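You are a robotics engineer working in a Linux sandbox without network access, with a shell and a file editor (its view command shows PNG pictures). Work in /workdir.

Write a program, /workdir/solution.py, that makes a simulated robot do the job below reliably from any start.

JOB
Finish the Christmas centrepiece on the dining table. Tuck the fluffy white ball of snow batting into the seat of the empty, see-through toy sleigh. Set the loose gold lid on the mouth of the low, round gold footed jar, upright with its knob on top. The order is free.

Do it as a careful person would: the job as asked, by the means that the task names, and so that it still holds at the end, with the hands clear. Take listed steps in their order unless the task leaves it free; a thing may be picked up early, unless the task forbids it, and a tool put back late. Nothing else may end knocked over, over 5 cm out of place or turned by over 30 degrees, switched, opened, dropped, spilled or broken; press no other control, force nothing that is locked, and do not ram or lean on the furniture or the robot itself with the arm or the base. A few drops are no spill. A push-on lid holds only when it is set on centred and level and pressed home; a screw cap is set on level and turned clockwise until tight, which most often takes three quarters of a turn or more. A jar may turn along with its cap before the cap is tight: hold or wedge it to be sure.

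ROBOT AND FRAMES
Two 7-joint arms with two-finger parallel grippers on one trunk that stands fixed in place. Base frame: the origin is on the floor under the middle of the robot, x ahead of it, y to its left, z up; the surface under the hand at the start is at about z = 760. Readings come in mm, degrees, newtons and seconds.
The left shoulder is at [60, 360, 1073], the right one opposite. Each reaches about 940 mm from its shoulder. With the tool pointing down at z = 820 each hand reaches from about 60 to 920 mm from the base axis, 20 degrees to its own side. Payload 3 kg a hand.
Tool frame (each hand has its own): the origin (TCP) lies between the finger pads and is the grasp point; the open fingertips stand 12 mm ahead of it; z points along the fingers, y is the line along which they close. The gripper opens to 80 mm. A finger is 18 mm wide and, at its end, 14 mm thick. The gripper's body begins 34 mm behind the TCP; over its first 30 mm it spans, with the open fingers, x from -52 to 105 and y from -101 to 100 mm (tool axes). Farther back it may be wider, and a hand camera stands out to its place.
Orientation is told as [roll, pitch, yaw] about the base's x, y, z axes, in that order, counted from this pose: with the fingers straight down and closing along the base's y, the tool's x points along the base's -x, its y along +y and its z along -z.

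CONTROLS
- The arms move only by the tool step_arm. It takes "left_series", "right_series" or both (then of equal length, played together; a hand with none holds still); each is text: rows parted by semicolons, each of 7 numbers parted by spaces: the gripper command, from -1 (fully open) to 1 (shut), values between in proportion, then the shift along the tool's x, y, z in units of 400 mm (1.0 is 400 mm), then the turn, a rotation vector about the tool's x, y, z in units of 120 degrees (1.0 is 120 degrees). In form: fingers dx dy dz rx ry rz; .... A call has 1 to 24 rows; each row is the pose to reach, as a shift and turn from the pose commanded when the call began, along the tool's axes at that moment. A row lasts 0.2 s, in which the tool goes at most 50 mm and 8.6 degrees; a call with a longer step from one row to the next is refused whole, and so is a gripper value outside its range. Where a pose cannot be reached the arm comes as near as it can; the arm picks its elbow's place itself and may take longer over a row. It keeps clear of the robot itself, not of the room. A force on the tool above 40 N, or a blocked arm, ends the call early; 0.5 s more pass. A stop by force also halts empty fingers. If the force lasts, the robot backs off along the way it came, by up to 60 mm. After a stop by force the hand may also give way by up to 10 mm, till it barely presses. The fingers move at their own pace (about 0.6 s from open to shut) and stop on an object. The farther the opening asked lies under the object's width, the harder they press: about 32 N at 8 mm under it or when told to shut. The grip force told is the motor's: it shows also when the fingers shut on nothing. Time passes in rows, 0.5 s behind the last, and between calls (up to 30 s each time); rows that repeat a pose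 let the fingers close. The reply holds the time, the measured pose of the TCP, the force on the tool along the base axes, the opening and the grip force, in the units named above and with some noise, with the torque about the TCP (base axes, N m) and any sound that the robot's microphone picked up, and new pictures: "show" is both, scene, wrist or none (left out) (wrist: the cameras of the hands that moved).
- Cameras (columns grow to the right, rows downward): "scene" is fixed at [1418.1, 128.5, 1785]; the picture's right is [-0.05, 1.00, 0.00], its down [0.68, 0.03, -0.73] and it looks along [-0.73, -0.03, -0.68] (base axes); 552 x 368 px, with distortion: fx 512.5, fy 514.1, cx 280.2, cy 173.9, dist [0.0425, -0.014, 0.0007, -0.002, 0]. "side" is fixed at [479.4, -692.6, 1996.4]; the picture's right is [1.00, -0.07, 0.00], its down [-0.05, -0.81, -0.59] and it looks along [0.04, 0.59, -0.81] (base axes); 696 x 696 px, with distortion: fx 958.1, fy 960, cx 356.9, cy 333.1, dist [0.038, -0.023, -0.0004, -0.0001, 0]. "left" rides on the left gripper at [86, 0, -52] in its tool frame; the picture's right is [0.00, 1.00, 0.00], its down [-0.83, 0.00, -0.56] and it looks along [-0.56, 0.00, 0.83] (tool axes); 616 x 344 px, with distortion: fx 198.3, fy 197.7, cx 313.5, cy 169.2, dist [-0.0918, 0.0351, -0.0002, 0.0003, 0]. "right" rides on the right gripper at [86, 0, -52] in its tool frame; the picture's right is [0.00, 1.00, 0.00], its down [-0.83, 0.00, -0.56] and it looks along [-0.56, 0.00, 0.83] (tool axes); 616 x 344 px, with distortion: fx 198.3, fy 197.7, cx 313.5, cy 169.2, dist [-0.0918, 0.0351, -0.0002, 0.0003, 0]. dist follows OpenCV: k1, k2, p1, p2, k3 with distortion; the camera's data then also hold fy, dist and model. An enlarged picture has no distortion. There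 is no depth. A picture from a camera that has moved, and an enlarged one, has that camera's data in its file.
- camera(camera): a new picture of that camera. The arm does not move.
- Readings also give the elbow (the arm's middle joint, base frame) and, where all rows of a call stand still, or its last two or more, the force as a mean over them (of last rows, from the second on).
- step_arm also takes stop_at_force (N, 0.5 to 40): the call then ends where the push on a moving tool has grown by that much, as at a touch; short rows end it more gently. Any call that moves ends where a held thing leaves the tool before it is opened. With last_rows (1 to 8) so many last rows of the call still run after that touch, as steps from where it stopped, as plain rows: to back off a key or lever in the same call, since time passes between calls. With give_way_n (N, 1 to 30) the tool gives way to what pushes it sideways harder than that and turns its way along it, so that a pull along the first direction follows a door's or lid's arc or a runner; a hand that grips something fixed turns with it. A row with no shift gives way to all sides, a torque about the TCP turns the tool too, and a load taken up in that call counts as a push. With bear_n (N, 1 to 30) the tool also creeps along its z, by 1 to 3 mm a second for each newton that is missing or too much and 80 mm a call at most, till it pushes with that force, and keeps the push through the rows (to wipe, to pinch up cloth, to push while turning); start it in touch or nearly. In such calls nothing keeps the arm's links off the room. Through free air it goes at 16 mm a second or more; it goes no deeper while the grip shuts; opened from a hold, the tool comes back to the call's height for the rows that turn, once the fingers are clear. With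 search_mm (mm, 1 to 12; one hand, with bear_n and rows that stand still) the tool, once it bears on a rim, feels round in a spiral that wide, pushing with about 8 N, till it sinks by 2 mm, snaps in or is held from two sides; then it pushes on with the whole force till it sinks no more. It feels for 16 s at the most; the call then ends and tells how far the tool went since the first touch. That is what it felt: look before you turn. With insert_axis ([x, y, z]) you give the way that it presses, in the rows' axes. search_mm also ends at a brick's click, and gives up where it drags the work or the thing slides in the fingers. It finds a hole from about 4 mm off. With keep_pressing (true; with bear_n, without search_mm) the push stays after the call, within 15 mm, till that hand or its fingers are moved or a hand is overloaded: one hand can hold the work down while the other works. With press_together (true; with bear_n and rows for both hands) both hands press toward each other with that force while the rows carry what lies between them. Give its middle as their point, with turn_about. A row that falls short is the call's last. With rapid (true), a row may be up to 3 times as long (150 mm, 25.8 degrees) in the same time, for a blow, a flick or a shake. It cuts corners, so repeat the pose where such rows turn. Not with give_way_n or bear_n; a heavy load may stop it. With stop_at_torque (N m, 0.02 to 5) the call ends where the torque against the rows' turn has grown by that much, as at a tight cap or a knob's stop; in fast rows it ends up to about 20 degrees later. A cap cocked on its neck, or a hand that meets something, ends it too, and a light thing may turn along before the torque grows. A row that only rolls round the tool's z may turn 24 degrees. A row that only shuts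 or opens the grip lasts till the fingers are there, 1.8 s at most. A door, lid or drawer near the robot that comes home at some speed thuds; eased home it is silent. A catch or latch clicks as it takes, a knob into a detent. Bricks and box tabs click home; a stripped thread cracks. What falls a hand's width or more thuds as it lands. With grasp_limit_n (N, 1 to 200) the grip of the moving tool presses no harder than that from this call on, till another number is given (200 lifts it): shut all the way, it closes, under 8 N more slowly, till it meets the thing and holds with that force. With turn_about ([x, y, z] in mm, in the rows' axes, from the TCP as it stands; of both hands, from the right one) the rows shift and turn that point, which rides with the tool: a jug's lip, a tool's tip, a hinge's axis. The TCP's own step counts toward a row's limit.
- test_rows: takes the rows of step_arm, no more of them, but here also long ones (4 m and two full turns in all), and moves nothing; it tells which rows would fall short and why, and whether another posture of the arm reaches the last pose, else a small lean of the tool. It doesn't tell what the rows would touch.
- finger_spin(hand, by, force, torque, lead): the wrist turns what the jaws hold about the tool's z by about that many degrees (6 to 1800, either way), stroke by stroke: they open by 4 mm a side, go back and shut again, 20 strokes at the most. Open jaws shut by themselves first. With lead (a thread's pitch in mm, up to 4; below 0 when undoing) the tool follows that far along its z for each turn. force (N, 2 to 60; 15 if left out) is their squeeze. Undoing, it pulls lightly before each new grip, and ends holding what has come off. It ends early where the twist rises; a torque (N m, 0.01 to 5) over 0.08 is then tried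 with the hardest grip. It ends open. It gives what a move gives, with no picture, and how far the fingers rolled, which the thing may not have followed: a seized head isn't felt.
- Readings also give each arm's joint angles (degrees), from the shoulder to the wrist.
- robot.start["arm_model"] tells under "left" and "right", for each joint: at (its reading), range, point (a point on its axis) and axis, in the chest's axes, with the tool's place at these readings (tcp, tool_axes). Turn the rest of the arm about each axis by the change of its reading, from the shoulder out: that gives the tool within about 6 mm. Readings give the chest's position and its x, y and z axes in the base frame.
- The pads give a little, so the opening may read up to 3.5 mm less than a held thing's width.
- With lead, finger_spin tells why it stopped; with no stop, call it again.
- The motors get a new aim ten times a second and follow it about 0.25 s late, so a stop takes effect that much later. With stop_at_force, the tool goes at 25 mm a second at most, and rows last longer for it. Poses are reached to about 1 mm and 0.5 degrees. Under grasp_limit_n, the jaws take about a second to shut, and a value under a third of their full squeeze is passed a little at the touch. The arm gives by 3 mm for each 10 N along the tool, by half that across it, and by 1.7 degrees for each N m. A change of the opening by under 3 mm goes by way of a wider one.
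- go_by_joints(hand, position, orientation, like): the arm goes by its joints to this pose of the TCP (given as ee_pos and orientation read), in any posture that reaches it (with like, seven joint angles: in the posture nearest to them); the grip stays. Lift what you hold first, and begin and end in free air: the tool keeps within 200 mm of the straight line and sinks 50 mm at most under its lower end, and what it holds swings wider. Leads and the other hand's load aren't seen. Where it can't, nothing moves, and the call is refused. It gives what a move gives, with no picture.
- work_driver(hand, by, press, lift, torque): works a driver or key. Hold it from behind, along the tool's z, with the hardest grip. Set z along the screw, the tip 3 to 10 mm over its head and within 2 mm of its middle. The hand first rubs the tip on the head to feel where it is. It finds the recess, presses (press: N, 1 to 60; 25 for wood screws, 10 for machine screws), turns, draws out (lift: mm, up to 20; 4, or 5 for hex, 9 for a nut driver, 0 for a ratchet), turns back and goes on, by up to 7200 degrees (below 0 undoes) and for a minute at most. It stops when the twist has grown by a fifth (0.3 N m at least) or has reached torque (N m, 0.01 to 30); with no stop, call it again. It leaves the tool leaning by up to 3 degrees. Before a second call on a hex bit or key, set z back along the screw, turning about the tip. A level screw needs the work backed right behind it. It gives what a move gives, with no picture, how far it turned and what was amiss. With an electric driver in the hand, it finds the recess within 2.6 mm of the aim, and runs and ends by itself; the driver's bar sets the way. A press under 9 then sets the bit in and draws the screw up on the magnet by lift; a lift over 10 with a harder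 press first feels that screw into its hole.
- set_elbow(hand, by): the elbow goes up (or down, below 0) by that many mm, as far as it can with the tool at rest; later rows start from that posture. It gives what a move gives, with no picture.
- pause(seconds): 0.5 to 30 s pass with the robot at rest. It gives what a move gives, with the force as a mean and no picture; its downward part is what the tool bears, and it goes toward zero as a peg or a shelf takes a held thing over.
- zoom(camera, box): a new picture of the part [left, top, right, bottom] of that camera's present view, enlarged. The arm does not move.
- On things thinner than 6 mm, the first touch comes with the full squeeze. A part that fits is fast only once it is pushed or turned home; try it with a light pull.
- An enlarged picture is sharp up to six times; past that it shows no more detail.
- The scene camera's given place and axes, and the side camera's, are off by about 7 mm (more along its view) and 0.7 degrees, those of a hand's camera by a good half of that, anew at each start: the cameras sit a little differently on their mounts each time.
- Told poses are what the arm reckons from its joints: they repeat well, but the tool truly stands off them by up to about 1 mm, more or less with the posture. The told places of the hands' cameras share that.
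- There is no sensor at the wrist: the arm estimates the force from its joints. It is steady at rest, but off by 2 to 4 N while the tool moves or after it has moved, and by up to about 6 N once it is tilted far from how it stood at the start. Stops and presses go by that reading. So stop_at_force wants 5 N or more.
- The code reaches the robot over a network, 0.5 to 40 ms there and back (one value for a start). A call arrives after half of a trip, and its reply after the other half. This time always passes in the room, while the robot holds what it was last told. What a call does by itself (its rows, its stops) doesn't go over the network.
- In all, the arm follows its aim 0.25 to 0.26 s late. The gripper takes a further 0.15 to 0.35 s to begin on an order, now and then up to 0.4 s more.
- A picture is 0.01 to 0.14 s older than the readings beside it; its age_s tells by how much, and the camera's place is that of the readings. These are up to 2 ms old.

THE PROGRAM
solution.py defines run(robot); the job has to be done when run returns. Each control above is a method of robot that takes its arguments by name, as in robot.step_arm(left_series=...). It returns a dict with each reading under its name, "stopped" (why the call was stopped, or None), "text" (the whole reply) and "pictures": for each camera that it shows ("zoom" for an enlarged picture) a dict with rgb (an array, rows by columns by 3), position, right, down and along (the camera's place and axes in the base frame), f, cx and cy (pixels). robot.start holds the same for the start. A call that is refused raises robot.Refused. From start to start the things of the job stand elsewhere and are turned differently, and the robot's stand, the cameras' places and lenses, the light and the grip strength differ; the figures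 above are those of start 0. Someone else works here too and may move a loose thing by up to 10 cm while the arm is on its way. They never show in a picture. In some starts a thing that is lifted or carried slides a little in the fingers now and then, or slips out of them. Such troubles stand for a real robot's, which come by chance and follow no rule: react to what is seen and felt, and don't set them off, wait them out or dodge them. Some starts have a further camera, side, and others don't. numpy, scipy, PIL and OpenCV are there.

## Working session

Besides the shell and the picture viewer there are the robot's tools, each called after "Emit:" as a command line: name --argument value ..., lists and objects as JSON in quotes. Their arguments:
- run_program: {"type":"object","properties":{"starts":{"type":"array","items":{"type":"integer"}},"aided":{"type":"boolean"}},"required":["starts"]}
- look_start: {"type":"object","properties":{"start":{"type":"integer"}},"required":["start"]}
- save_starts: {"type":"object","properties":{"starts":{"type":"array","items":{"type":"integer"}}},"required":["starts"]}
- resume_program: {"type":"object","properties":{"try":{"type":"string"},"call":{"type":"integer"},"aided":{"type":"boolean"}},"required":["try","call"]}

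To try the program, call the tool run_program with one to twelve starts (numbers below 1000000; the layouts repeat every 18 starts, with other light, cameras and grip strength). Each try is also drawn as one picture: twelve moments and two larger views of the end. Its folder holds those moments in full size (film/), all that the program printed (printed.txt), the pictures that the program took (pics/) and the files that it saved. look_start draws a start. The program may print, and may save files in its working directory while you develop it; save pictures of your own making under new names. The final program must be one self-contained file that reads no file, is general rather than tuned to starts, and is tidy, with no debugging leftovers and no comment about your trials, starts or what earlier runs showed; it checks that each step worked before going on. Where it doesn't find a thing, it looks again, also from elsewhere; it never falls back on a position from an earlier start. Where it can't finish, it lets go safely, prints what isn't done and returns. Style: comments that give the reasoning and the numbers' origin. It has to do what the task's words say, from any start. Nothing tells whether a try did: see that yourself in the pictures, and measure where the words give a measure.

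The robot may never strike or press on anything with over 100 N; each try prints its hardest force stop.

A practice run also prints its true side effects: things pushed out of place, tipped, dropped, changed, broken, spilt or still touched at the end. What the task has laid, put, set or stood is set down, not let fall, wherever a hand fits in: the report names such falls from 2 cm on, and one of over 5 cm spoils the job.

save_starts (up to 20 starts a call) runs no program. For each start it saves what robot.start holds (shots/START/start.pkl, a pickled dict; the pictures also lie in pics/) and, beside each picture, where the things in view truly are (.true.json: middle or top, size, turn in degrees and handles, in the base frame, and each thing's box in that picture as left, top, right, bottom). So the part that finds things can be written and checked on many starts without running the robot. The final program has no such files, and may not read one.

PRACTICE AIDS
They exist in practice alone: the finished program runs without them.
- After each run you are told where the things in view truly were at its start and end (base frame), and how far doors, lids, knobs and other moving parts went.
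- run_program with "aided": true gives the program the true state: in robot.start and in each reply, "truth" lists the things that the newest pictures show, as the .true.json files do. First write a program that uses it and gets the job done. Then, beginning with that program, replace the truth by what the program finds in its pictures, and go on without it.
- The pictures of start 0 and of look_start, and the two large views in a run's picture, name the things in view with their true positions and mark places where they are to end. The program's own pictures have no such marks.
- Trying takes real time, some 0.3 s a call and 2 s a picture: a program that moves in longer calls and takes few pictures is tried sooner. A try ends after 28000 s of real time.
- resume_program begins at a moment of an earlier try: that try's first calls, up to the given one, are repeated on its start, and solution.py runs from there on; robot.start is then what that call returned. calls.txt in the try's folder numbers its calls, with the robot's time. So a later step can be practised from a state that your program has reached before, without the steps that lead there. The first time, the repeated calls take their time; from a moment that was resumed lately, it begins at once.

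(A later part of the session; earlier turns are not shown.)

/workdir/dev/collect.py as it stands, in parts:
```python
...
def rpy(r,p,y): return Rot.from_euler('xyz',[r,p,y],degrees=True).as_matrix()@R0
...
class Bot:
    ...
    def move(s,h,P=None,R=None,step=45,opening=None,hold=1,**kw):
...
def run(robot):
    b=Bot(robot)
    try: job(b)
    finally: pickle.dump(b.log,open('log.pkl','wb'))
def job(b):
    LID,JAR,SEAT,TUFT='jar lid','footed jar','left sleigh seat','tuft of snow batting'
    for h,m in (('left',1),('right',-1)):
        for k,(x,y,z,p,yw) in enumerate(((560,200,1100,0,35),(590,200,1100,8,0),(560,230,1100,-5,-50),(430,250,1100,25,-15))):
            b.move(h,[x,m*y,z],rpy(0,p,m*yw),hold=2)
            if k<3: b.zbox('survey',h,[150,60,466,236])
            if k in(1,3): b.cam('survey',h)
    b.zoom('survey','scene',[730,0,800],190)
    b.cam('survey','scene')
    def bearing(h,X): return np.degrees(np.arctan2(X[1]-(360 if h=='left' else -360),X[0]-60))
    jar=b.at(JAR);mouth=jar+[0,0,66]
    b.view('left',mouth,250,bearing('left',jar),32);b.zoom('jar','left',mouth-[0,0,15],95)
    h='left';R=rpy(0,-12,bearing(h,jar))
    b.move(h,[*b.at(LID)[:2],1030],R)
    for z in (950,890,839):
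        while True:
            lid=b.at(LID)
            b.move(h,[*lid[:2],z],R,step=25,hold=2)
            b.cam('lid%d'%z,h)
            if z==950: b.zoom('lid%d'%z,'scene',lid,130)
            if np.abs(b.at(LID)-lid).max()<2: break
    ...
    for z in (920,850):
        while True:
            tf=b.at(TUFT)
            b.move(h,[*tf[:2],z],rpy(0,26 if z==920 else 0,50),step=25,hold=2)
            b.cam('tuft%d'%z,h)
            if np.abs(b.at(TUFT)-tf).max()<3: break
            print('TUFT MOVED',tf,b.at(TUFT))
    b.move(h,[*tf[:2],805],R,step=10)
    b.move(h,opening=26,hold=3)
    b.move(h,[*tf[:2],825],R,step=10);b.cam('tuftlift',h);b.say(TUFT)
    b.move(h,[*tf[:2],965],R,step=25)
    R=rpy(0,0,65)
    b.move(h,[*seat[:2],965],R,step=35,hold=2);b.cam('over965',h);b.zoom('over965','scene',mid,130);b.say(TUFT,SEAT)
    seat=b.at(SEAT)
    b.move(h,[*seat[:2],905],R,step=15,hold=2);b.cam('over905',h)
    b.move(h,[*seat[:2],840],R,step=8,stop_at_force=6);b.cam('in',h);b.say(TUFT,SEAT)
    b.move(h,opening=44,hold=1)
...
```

View /workdir/view/a.png

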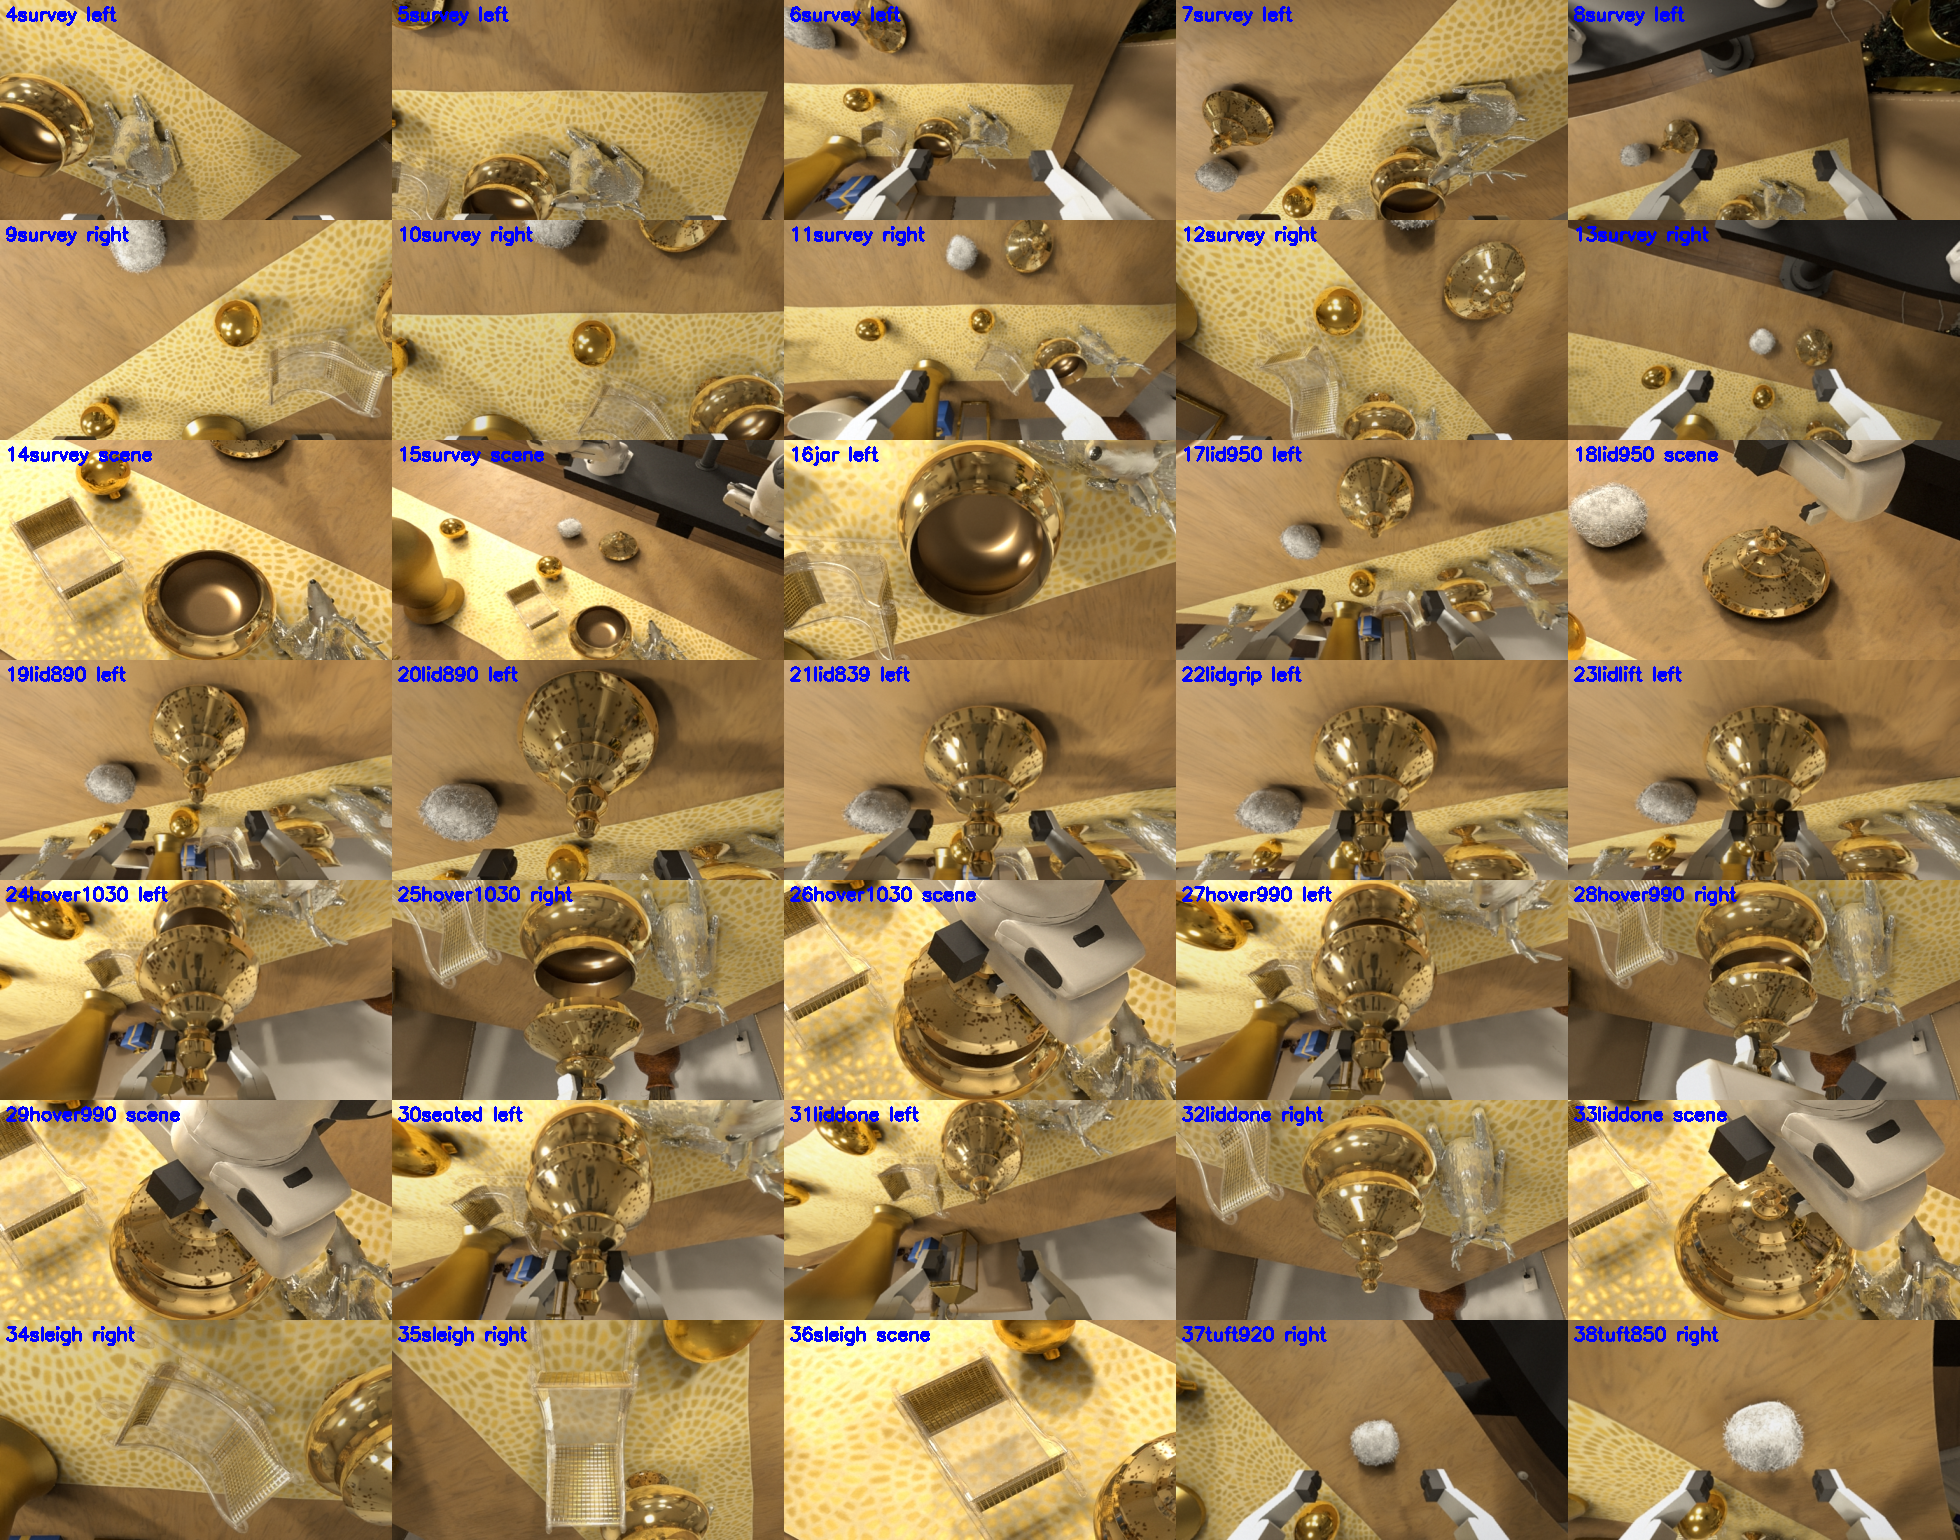

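```bash
cd /workdir; python3 - <<'E'
s=open('dev/collect.py').read()
s=s.replace("((560,200,1100,0,35),(590,200,1100,8,0),(560,230,1100,-5,-50),(430,250,1100,25,-15))","((570,170,1100,-5,35),(580,130,1100,-3,0),(580,230,1100,-10,-50),(430,230,1100,20,-15))")
s=s.replace("    b=Bot(robot)\n","    import sys;sys.stdout=open('out.txt','w',buffering=1)\n    b=Bot(robot)\n")
s=s.replace("h='left';R=rpy(0,-12,bearing(h,jar))","h='left';R=rpy(0,-np.degrees(np.arcsin(max(0,np.hypot(jar[0]-60,jar[1]-360)-760)/207)),bearing(h,jar))")
s=s.replace("b.move(h,opening=26,hold=3)","b.move(h,opening=0,hold=20,grasp_limit_n=5);b.move(h,hold=5)")
open('dev/collect.py','w').write(s);open('solution.py','w').write(s)
E
```

```text
(no output)
```

Emit:
run_program --starts '[1,2,3,4,5,7,8,9,12,13,14,15]' --aided true

```text
start 1: the program ran to its end; ended at 118 s after 90 calls; force stops 4, the hardest at 49 N; side effects: none; picture: runs/006_start1/film.png
truly, at the start (base frame, mm): tuft of snow batting middle [431.0, -250.0, 789.0]; left sleigh seat top [758.0, -148.0, 795.0], turned -115.0 degrees; jar lid middle [335.0, -121.0, 813.0], turned 8.0 degrees; footed jar middle [740.0, 52.0, 829.0], turned -90.0 degrees; domed urn lid middle [876.0, -420.0, 1281.0], turned -90.0 degrees; tall brass urn middle [876.0, -420.0, 993.0], turned -90.0 degrees; deer figurine middle [727.0, 211.0, 846.0], turned -127.0 degrees; hammered ball ornament middle [637.0, -563.0, 798.0], turned -49.0 degrees; hammered ball ornament middle [616.0, -197.0, 798.0], turned -120.0 degrees
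truly, at the end (base frame, mm): tuft of snow batting middle [757.0, -149.0, 824.0]; left sleigh seat top [758.0, -148.0, 795.0], turned -115.0 degrees; jar lid middle [741.0, 52.0, 935.0], turned 11.0 degrees; footed jar middle [740.0, 52.0, 829.0], turned -90.0 degrees; hammered ball ornament middle [616.0, -197.0, 798.0], turned -120.0 degrees; toy sleigh middle [757.0, -149.0, 831.0], turned -115.0 degrees; tall brass urn middle [876.0, -420.0, 993.0], turned -90.0 degrees; table runner middle [746.0, -413.0, 761.0], its own corners [[572.0, 505.0, 761.0], [572.0, -1326.0, 761.0], [917.0, -1329.0, 761.0], [917.0, 502.0, 761.0]], 100% lying open; domed urn lid middle [876.0, -420.0, 1281.0], turned -90.0 degrees; deer figurine middle [727.0, 211.0, 846.0], turned -127.0 degrees; glitter bauble middle [396.0, 713.0, 1035.0], turned -11.0 degrees; lantern door middle [1061.0, -242.0, 879.0], turned to 0.0 degrees (shut 0.0, open 120.0)
truly, parts that move: lantern door turns from 0 (shut) to 120 (open) degrees: 0 at the start, 0 to 0 on the way, 0 at the end

start 2: the program ran to its end; ended at 106 s after 86 calls; force stops 0; side effects: none; picture: runs/006_start2/film.png
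truly, at the start (base frame, mm): tuft of snow batting middle [381.0, -200.0, 789.0]; left sleigh seat top [708.0, -98.0, 795.0], turned -115.0 degrees; jar lid middle [310.0, 33.0, 813.0], turned 47.0 degrees; footed jar middle [690.0, 102.0, 829.0], turned -90.0 degrees; domed urn lid middle [826.0, -370.0, 1281.0], turned -90.0 degrees; hammered ball ornament middle [566.0, -147.0, 798.0], turned -120.0 degrees; tall brass urn middle [826.0, -370.0, 993.0], turned -90.0 degrees; deer figurine middle [677.0, 261.0, 846.0], turned -127.0 degrees; toy sleigh middle [707.0, -99.0, 831.0], turned -115.0 degrees; table runner middle [696.0, -363.0, 761.0], its own corners [[522.0, 555.0, 761.0], [522.0, -1276.0, 761.0], [867.0, -1279.0, 761.0], [867.0, 552.0, 761.0]], 100% lying open; hammered ball ornament middle [587.0, -513.0, 798.0], turned -49.0 degrees
truly, at the end (base frame, mm): tuft of snow batting middle [707.0, -99.0, 824.0]; left sleigh seat top [708.0, -98.0, 795.0], turned -115.0 degrees; jar lid middle [689.0, 102.0, 935.0], turned 47.0 degrees; footed jar middle [690.0, 102.0, 829.0], turned -90.0 degrees; hammered ball ornament middle [566.0, -147.0, 798.0], turned -120.0 degrees; toy sleigh middle [707.0, -99.0, 831.0], turned -115.0 degrees; tall brass urn middle [826.0, -370.0, 993.0], turned -90.0 degrees; table runner middle [696.0, -363.0, 761.0], its own corners [[522.0, 555.0, 761.0], [522.0, -1276.0, 761.0], [867.0, -1279.0, 761.0], [867.0, 552.0, 761.0]], 100% lying open; deer figurine middle [677.0, 261.0, 846.0], turned -127.0 degrees; domed urn lid middle [826.0, -370.0, 1281.0], turned -90.0 degrees; lantern door middle [1011.0, -192.0, 879.0], turned to 0.0 degrees (shut 0.0, open 120.0)
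truly, parts that move: lantern door turns from 0 (shut) to 120 (open) degrees: 0 at the start, 0 to 0 on the way, 0 at the end

start 3: the program ran to its end; ended at 111 s after 86 calls; force stops 0; side effects: none; picture: runs/006_start3/film.png
truly, at the start (base frame, mm): tuft of snow batting middle [381.0, -200.0, 789.0]; left sleigh seat top [708.0, -98.0, 795.0], turned -115.0 degrees; jar lid middle [267.0, -54.0, 813.0], turned -121.0 degrees; footed jar middle [690.0, 102.0, 829.0], turned -90.0 degrees; hammered ball ornament middle [566.0, -147.0, 798.0], turned -120.0 degrees; deer figurine middle [677.0, 261.0, 846.0], turned -127.0 degrees; domed urn lid middle [826.0, -370.0, 1281.0], turned -90.0 degrees; tall brass urn middle [825.0, -370.0, 993.0], turned -90.0 degrees; toy sleigh middle [707.0, -99.0, 831.0], turned -115.0 degrees; table runner middle [696.0, -363.0, 761.0], its own corners [[523.0, 555.0, 761.0], [522.0, -1277.0, 761.0], [867.0, -1279.0, 761.0], [868.0, 552.0, 761.0]], 100% lying open; hammered ball ornament middle [587.0, -513.0, 798.0], turned -49.0 degrees
truly, at the end (base frame, mm): tuft of snow batting middle [707.0, -98.0, 824.0]; left sleigh seat top [707.0, -98.0, 795.0], turned -115.0 degrees; jar lid middle [690.0, 103.0, 935.0], turned -121.0 degrees; footed jar middle [690.0, 102.0, 829.0], turned -90.0 degrees; hammered ball ornament middle [566.0, -147.0, 798.0], turned -120.0 degrees; toy sleigh middle [707.0, -99.0, 831.0], turned -115.0 degrees; tall brass urn middle [825.0, -370.0, 993.0], turned -90.0 degrees; table runner middle [696.0, -363.0, 761.0], its own corners [[523.0, 555.0, 761.0], [522.0, -1277.0, 761.0], [867.0, -1279.0, 761.0], [868.0, 552.0, 761.0]], 100% lying open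; deer figurine middle [677.0, 261.0, 846.0], turned -127.0 degrees; domed urn lid middle [826.0, -370.0, 1281.0], turned -90.0 degrees; lantern door middle [1011.0, -192.0, 879.0], turned to 0.0 degrees (shut 0.0, open 120.0)
truly, parts that move: lantern door turns from 0 (shut) to 120 (open) degrees: 0 at the start, 0 to 0 on the way, 0 at the end

start 4: the program ran to its end; ended at 111 s after 86 calls; force stops 0; side effects: none; picture: runs/006_start4/film.png
truly, at the start (base frame, mm): tuft of snow batting middle [431.0, -150.0, 789.0]; left sleigh seat top [758.0, -48.0, 795.0], turned -115.0 degrees; jar lid middle [329.0, 110.0, 813.0], turned -15.0 degrees; footed jar middle [740.0, 152.0, 829.0], turned -90.0 degrees; hammered ball ornament middle [616.0, -97.0, 798.0], turned -120.0 degrees; deer figurine middle [727.0, 311.0, 846.0], turned -127.0 degrees; toy sleigh middle [757.0, -49.0, 831.0], turned -115.0 degrees; tall brass urn middle [875.0, -320.0, 993.0], turned -90.0 degrees
truly, at the end (base frame, mm): tuft of snow batting middle [757.0, -49.0, 824.0]; left sleigh seat top [758.0, -48.0, 795.0], turned -115.0 degrees; jar lid middle [740.0, 152.0, 935.0], turned -11.0 degrees; footed jar middle [740.0, 152.0, 828.0], turned -90.0 degrees; hammered ball ornament middle [616.0, -97.0, 798.0], turned -120.0 degrees; toy sleigh middle [757.0, -49.0, 831.0], turned -115.0 degrees; tall brass urn middle [875.0, -320.0, 993.0], turned -90.0 degrees; table runner middle [746.0, -313.0, 761.0], its own corners [[573.0, 605.0, 761.0], [572.0, -1227.0, 761.0], [917.0, -1229.0, 761.0], [918.0, 602.0, 761.0]], 100% lying open; deer figurine middle [727.0, 311.0, 846.0], turned -127.0 degrees; lantern door middle [1061.0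, -142.0, 879.0], turned to 0.0 degrees (shut 0.0, open 120.0)
truly, parts that move: lantern door turns from 0 (shut) to 120 (open) degrees: 0 at the start, 0 to 0 on the way, 0 at the end

start 5: the program ran to its end; ended at 109 s after 86 calls; force stops 0; side effects: none; picture: runs/006_start5/film.png
truly, at the start (base frame, mm): tuft of snow batting middle [431.0, -150.0, 789.0]; left sleigh seat top [758.0, -48.0, 795.0], turned -115.0 degrees; jar lid middle [383.0, 122.0, 813.0], turned 62.0 degrees; footed jar middle [740.0, 152.0, 829.0], turned -90.0 degrees; domed urn lid middle [876.0, -320.0, 1281.0], turned -90.0 degrees; tall brass urn middle [876.0, -320.0, 993.0], turned -90.0 degrees; hammered ball ornament middle [616.0, -97.0, 798.0], turned -120.0 degrees; deer figurine middle [727.0, 311.0, 846.0], turned -127.0 degrees; toy sleigh middle [757.0, -49.0, 831.0], turned -115.0 degrees
truly, at the end (base frame, mm): tuft of snow batting middle [759.0, -49.0, 824.0]; left sleigh seat top [758.0, -48.0, 795.0], turned -115.0 degrees; jar lid middle [741.0, 153.0, 935.0], turned 62.0 degrees; footed jar middle [740.0, 152.0, 829.0], turned -90.0 degrees; hammered ball ornament middle [616.0, -97.0, 798.0], turned -120.0 degrees; toy sleigh middle [757.0, -49.0, 831.0], turned -115.0 degrees; tall brass urn middle [876.0, -320.0, 993.0], turned -90.0 degrees; table runner middle [746.0, -313.0, 761.0], its own corners [[572.0, 605.0, 761.0], [572.0, -1226.0, 761.0], [917.0, -1229.0, 761.0], [917.0, 602.0, 761.0]], 100% lying open; domed urn lid middle [876.0, -320.0, 1281.0], turned -90.0 degrees; deer figurine middle [727.0, 311.0, 846.0], turned -127.0 degrees; lantern door middle [1061.0, -142.0, 879.0], turned to 0.0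 degrees (shut 0.0, open 120.0)
truly, parts that move: lantern door turns from 0 (shut) to 120 (open) degrees: 0 at the start, 0 to 0 on the way, 0 at the end

start 7: the program ran to its end; ended at 108 s after 86 calls; force stops 0; side effects: none; picture: runs/006_start7/film.png
truly, at the start (base frame, mm): tuft of snow batting middle [381.0, -250.0, 789.0]; left sleigh seat top [708.0, -148.0, 795.0], turned -115.0 degrees; jar lid middle [400.0, -40.0, 813.0], turned -92.0 degrees; footed jar middle [690.0, 52.0, 829.0], turned -90.0 degrees; domed urn lid middle [826.0, -420.0, 1281.0], turned -90.0 degrees; tall brass urn middle [825.0, -420.0, 993.0], turned -90.0 degrees; deer figurine middle [677.0, 211.0, 846.0], turned -127.0 degrees; hammered ball ornament middle [566.0, -197.0, 798.0], turned -120.0 degrees; toy sleigh middle [707.0, -149.0, 831.0], turned -115.0 degrees; table runner middle [696.0, -413.0, 761.0], its own corners [[523.0, 505.0, 761.0], [522.0, -1327.0, 761.0], [867.0, -1329.0, 761.0], [867.0, 502.0, 761.0]], 100% lying open; hammered ball ornament middle [587.0, -563.0, 798.0], turned -49.0 degrees
truly, at the end (base frame, mm): tuft of snow batting middle [708.0, -149.0, 824.0]; left sleigh seat top [708.0, -148.0, 795.0], turned -115.0 degrees; jar lid middle [690.0, 53.0, 935.0], turned -92.0 degrees; footed jar middle [690.0, 52.0, 829.0], turned -90.0 degrees; hammered ball ornament middle [566.0, -197.0, 798.0], turned -120.0 degrees; toy sleigh middle [707.0, -149.0, 831.0], turned -115.0 degrees; tall brass urn middle [825.0, -420.0, 993.0], turned -90.0 degrees; table runner middle [696.0, -413.0, 761.0], its own corners [[523.0, 505.0, 761.0], [522.0, -1327.0, 761.0], [867.0, -1329.0, 761.0], [867.0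, 502.0, 761.0]], 100% lying open; deer figurine middle [677.0, 211.0, 846.0], turned -127.0 degrees; domed urn lid middle [826.0, -420.0, 1281.0], turned -90.0 degrees; lantern door middle [1011.0, -242.0, 879.0], turned to 0.0 degrees (shut 0.0, open 120.0)
truly, parts that move: lantern door turns from 0 (shut) to 120 (open) degrees: 0 at the start, 0 to 0 on the way, 0 at the end

start 8: the program ran to its end; ended at 112 s after 86 calls; force stops 0; side effects: none; picture: runs/006_start8/film.png
truly, at the start (base frame, mm): tuft of snow batting middle [481.0, -200.0, 789.0]; left sleigh seat top [808.0, -98.0, 795.0], turned -115.0 degrees; jar lid middle [525.0, 93.0, 813.0], turned -39.0 degrees; footed jar middle [790.0, 102.0, 829.0], turned -90.0 degrees; hammered ball ornament middle [666.0, -147.0, 798.0], turned -120.0 degrees; domed urn lid middle [926.0, -370.0, 1281.0], turned -90.0 degrees; tall brass urn middle [925.0, -370.0, 993.0], turned -90.0 degrees; toy sleigh middle [807.0, -99.0, 831.0], turned -115.0 degrees; hammered ball ornament middle [687.0, -513.0, 798.0], turned -49.0 degrees; table runner middle [796.0, -363.0, 761.0], its own corners [[623.0, 555.0, 761.0], [622.0, -1277.0, 761.0], [967.0, -1279.0, 761.0], [968.0, 552.0, 761.0]], 100% lying open; deer figurine middle [777.0, 261.0, 846.0], turned -127.0 degrees
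truly, at the end (base frame, mm): tuft of snow batting middle [808.0, -99.0, 824.0]; left sleigh seat top [808.0, -98.0, 795.0], turned -115.0 degrees; jar lid middle [789.0, 102.0, 935.0], turned -39.0 degrees; footed jar middle [790.0, 102.0, 829.0], turned -90.0 degrees; hammered ball ornament middle [666.0, -147.0, 798.0], turned -120.0 degrees; toy sleigh middle [807.0, -99.0, 831.0], turned -115.0 degrees; tall brass urn middle [925.0, -370.0, 993.0], turned -90.0 degrees; table runner middle [796.0, -363.0, 761.0], its own corners [[623.0, 555.0, 761.0], [622.0, -1277.0, 761.0], [967.0, -1279.0, 761.0], [968.0, 552.0, 761.0]], 100% lying open; domed urn lid middle [926.0, -370.0, 1281.0], turned -90.0 degrees; lantern door middle [1111.0, -192.0, 879.0], turned to 0.0 degrees (shut 0.0, open 120.0); deer figurine middle [777.0, 261.0, 846.0], turned -127.0 degrees
truly, parts that move: lantern door turns from 0 (shut) to 120 (open) degrees: 0 at the start, 0 to 0 on the way, 0 at the end

start 9: the program ran to its end; ended at 111 s after 86 calls; force stops 1, the hardest at 40 N; side effects: none; picture: runs/006_start9/film.png
truly, at the start (base frame, mm): tuft of snow batting middle [431.0, -250.0, 789.0]; left sleigh seat top [758.0, -148.0, 795.0], turned -115.0 degrees; jar lid middle [408.0, -82.0, 813.0], turned 134.0 degrees; footed jar middle [740.0, 52.0, 829.0], turned -90.0 degrees; domed urn lid middle [876.0, -420.0, 1281.0], turned -90.0 degrees; hammered ball ornament middle [616.0, -197.0, 798.0], turned -120.0 degrees; deer figurine middle [727.0, 211.0, 846.0], turned -127.0 degrees
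truly, at the end (base frame, mm): tuft of snow batting middle [757.0, -146.0, 824.0]; left sleigh seat top [754.0, -146.0, 795.0], turned -115.0 degrees; jar lid middle [740.0, 52.0, 935.0], turned 134.0 degrees; footed jar middle [740.0, 52.0, 829.0], turned -90.0 degrees; hammered ball ornament middle [616.0, -197.0, 798.0], turned -120.0 degrees; toy sleigh middle [753.0, -147.0, 831.0], turned -115.0 degrees; tall brass urn middle [875.0, -420.0, 993.0], turned -90.0 degrees; table runner middle [746.0, -413.0, 761.0], its own corners [[573.0, 505.0, 761.0], [572.0, -1327.0, 761.0], [917.0, -1329.0, 761.0], [917.0, 502.0, 761.0]], 100% lying open; domed urn lid middle [876.0, -420.0, 1281.0], turned -90.0 degrees; deer figurine middle [727.0, 211.0, 846.0], turned -127.0 degrees; glitter bauble middle [396.0, 713.0, 1035.0], turned -11.0 degrees; lantern door middle [1061.0, -242.0, 879.0], turned to 0.0 degrees (shut 0.0, open 120.0)
truly, parts that move: lantern door turns from 0 (shut) to 120 (open) degrees: 0 at the start, 0 to 0 on the way, 0 at the end

start 12: the program ran to its end; ended at 111 s after 89 calls; force stops 0; side effects: none; picture: runs/006_start12/film.png
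truly, at the start (base frame, mm): tuft of snow batting middle [431.0, -200.0, 789.0]; left sleigh seat top [758.0, -98.0, 795.0], turned -115.0 degrees; jar lid middle [380.0, 50.0, 813.0], turned 150.0 degrees; footed jar middle [740.0, 102.0, 829.0], turned -90.0 degrees; domed urn lid middle [876.0, -370.0, 1281.0], turned -90.0 degrees; hammered ball ornament middle [616.0, -147.0, 798.0], turned -120.0 degrees; deer figurine middle [727.0, 261.0, 846.0], turned -127.0 degrees; tall brass urn middle [875.0, -370.0, 993.0], turned -90.0 degrees
truly, at the end (base frame, mm): tuft of snow batting middle [758.0, -99.0, 824.0]; left sleigh seat top [757.0, -98.0, 795.0], turned -115.0 degrees; jar lid middle [740.0, 102.0, 935.0], turned 150.0 degrees; footed jar middle [740.0, 102.0, 829.0], turned -90.0 degrees; hammered ball ornament middle [616.0, -147.0, 798.0], turned -120.0 degrees; toy sleigh middle [757.0, -99.0, 831.0], turned -115.0 degrees; tall brass urn middle [875.0, -370.0, 993.0], turned -90.0 degrees; table runner middle [746.0, -363.0, 761.0], its own corners [[573.0, 555.0, 761.0], [572.0, -1277.0, 761.0], [917.0, -1279.0, 761.0], [918.0, 552.0, 761.0]], 100% lying open; domed urn lid middle [876.0, -370.0, 1281.0], turned -90.0 degrees; deer figurine middle [727.0, 261.0, 846.0], turned -127.0 degrees; lantern door middle [1061.0, -192.0, 879.0], turned to 0.0 degrees (shut 0.0, open 120.0)
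truly, parts that move: lantern door turns from 0 (shut) to 120 (open) degrees: 0 at the start, 0 to 0 on the way, 0 at the end

start 13: the program ran to its end; ended at 111 s after 86 calls; force stops 0; side effects: jar lid was dropped, not set down; picture: runs/006_start13/film.png
truly, at the start (base frame, mm): tuft of snow batting middle [431.0, -200.0, 789.0]; left sleigh seat top [758.0, -98.0, 795.0], turned -115.0 degrees; jar lid middle [313.0, 153.0, 813.0], turned 7.0 degrees; footed jar middle [740.0, 102.0, 829.0], turned -90.0 degrees; domed urn lid middle [876.0, -370.0, 1281.0], turned -90.0 degrees; tall brass urn middle [875.0, -370.0, 993.0], turned -90.0 degrees; hammered ball ornament middle [616.0, -147.0, 798.0], turned -120.0 degrees; toy sleigh middle [757.0, -99.0, 831.0], turned -115.0 degrees; deer figurine middle [727.0, 261.0, 846.0], turned -127.0 degrees; table runner middle [746.0, -363.0, 761.0], its own corners [[573.0, 555.0, 761.0], [572.0, -1277.0, 761.0], [917.0, -1279.0, 761.0], [918.0, 552.0, 761.0]], 100% lying open
truly, at the end (base frame, mm): tuft of snow batting middle [758.0, -99.0, 824.0]; left sleigh seat top [758.0, -98.0, 795.0], turned -115.0 degrees; jar lid middle [320.0, 169.0, 813.0], turned 5.0 degrees; footed jar middle [740.0, 102.0, 829.0], turned -90.0 degrees; hammered ball ornament middle [616.0, -147.0, 798.0], turned -120.0 degrees; toy sleigh middle [757.0, -99.0, 831.0], turned -115.0 degrees; tall brass urn middle [875.0, -370.0, 993.0], turned -90.0 degrees; table runner middle [746.0, -363.0, 761.0], its own corners [[573.0, 555.0, 761.0], [572.0, -1277.0, 761.0], [917.0, -1279.0, 761.0], [918.0, 552.0, 761.0]], 100% lying open; domed urn lid middle [876.0, -370.0, 1281.0], turned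 -90.0 degrees; deer figurine middle [727.0, 261.0, 846.0], turned -127.0 degrees; lantern door middle [1061.0, -192.0, 879.0], turned to 0.0 degrees (shut 0.0, open 120.0)
truly, parts that move: lantern door turns from 0 (shut) to 120 (open) degrees: 0 at the start, 0 to 0 on the way, 0 at the end

start 14: the program ran to its end; ended at 113 s after 89 calls; force stops 0; side effects: none; picture: runs/006_start14/film.png
truly, at the start (base frame, mm): tuft of snow batting middle [431.0, -250.0, 789.0]; left sleigh seat top [758.0, -148.0, 795.0], turned -115.0 degrees; jar lid middle [409.0, -41.0, 813.0], turned -132.0 degrees; footed jar middle [740.0, 52.0, 829.0], turned -90.0 degrees; domed urn lid middle [876.0, -420.0, 1281.0], turned -90.0 degrees; tall brass urn middle [875.0, -420.0, 993.0], turned -90.0 degrees; hammered ball ornament middle [616.0, -197.0, 798.0], turned -120.0 degrees; deer figurine middle [727.0, 211.0, 846.0], turned -127.0 degrees; toy sleigh middle [757.0, -149.0, 831.0], turned -115.0 degrees; hammered ball ornament middle [637.0, -563.0, 798.0], turned -49.0 degrees; table runner middle [746.0, -413.0, 761.0], its own corners [[573.0, 505.0, 761.0], [572.0, -1327.0, 761.0], [917.0, -1329.0, 761.0], [917.0, 502.0, 761.0]], 100% lying open
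truly, at the end (base frame, mm): tuft of snow batting middle [757.0, -148.0, 824.0]; left sleigh seat top [758.0, -148.0, 795.0], turned -115.0 degrees; jar lid middle [741.0, 52.0, 935.0], turned -129.0 degrees; footed jar middle [740.0, 52.0, 829.0], turned -90.0 degrees; hammered ball ornament middle [616.0, -197.0, 798.0], turned -120.0 degrees; toy sleigh middle [757.0, -149.0, 831.0], turned -115.0 degrees; tall brass urn middle [875.0, -420.0, 993.0], turned -90.0 degrees; table runner middle [746.0, -413.0, 761.0], its own corners [[573.0, 505.0, 761.0], [572.0, -1327.0, 761.0], [917.0, -1329.0, 761.0], [917.0, 502.0, 761.0]], 100% lying open; domed urn lid middle [876.0, -420.0, 1281.0], turned -90.0 degrees; deer figurine middle [727.0, 211.0, 846.0], turned -127.0 degrees; glitter bauble middle [396.0, 713.0, 1035.0], turned -11.0 degrees; lantern door middle [1061.0, -242.0, 879.0], turned to 0.0 degrees (shut 0.0, open 120.0)
truly, parts that move: lantern door turns from 0 (shut) to 120 (open) degrees: 0 at the start, 0 to 0 on the way, 0 at the end

start 15: the program ran to its end; ended at 110 s after 86 calls; force stops 0; side effects: none; picture: runs/006_start15/film.png
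truly, at the start (base frame, mm): tuft of snow batting middle [381.0, -200.0, 789.0]; left sleigh seat top [708.0, -98.0, 795.0], turned -115.0 degrees; jar lid middle [356.0, -62.0, 813.0], turned 154.0 degrees; footed jar middle [690.0, 102.0, 829.0], turned -90.0 degrees; domed urn lid middle [826.0, -370.0, 1281.0], turned -90.0 degrees; tall brass urn middle [826.0, -370.0, 993.0], turned -90.0 degrees; hammered ball ornament middle [566.0, -147.0, 798.0], turned -120.0 degrees; deer figurine middle [677.0, 261.0, 846.0], turned -127.0 degrees; toy sleigh middle [707.0, -99.0, 831.0], turned -115.0 degrees
truly, at the end (base frame, mm): tuft of snow batting middle [712.0, -99.0, 824.0]; left sleigh seat top [713.0, -100.0, 795.0], turned -115.0 degrees; jar lid middle [690.0, 102.0, 935.0], turned 154.0 degrees; footed jar middle [690.0, 102.0, 829.0], turned -90.0 degrees; hammered ball ornament middle [566.0, -147.0, 798.0], turned -120.0 degrees; toy sleigh middle [713.0, -101.0, 831.0], turned -115.0 degrees; tall brass urn middle [826.0, -370.0, 993.0], turned -90.0 degrees; table runner middle [696.0, -363.0, 761.0], its own corners [[522.0, 555.0, 761.0], [522.0, -1276.0, 761.0], [867.0, -1279.0, 761.0], [867.0, 552.0, 761.0]], 100% lying open; deer figurine middle [677.0, 261.0, 846.0], turned -127.0 degrees; domed urn lid middle [826.0, -370.0, 1281.0], turned -90.0 degrees; lantern door middle [1011.0, -192.0, 879.0], turned to 0.0 degrees (shut 0.0, open 120.0)
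truly, parts that move: lantern door turns from 0 (shut) to 120 (open) degrees: 0 at the start, 0 to 0 on the way, 0 at the end
```

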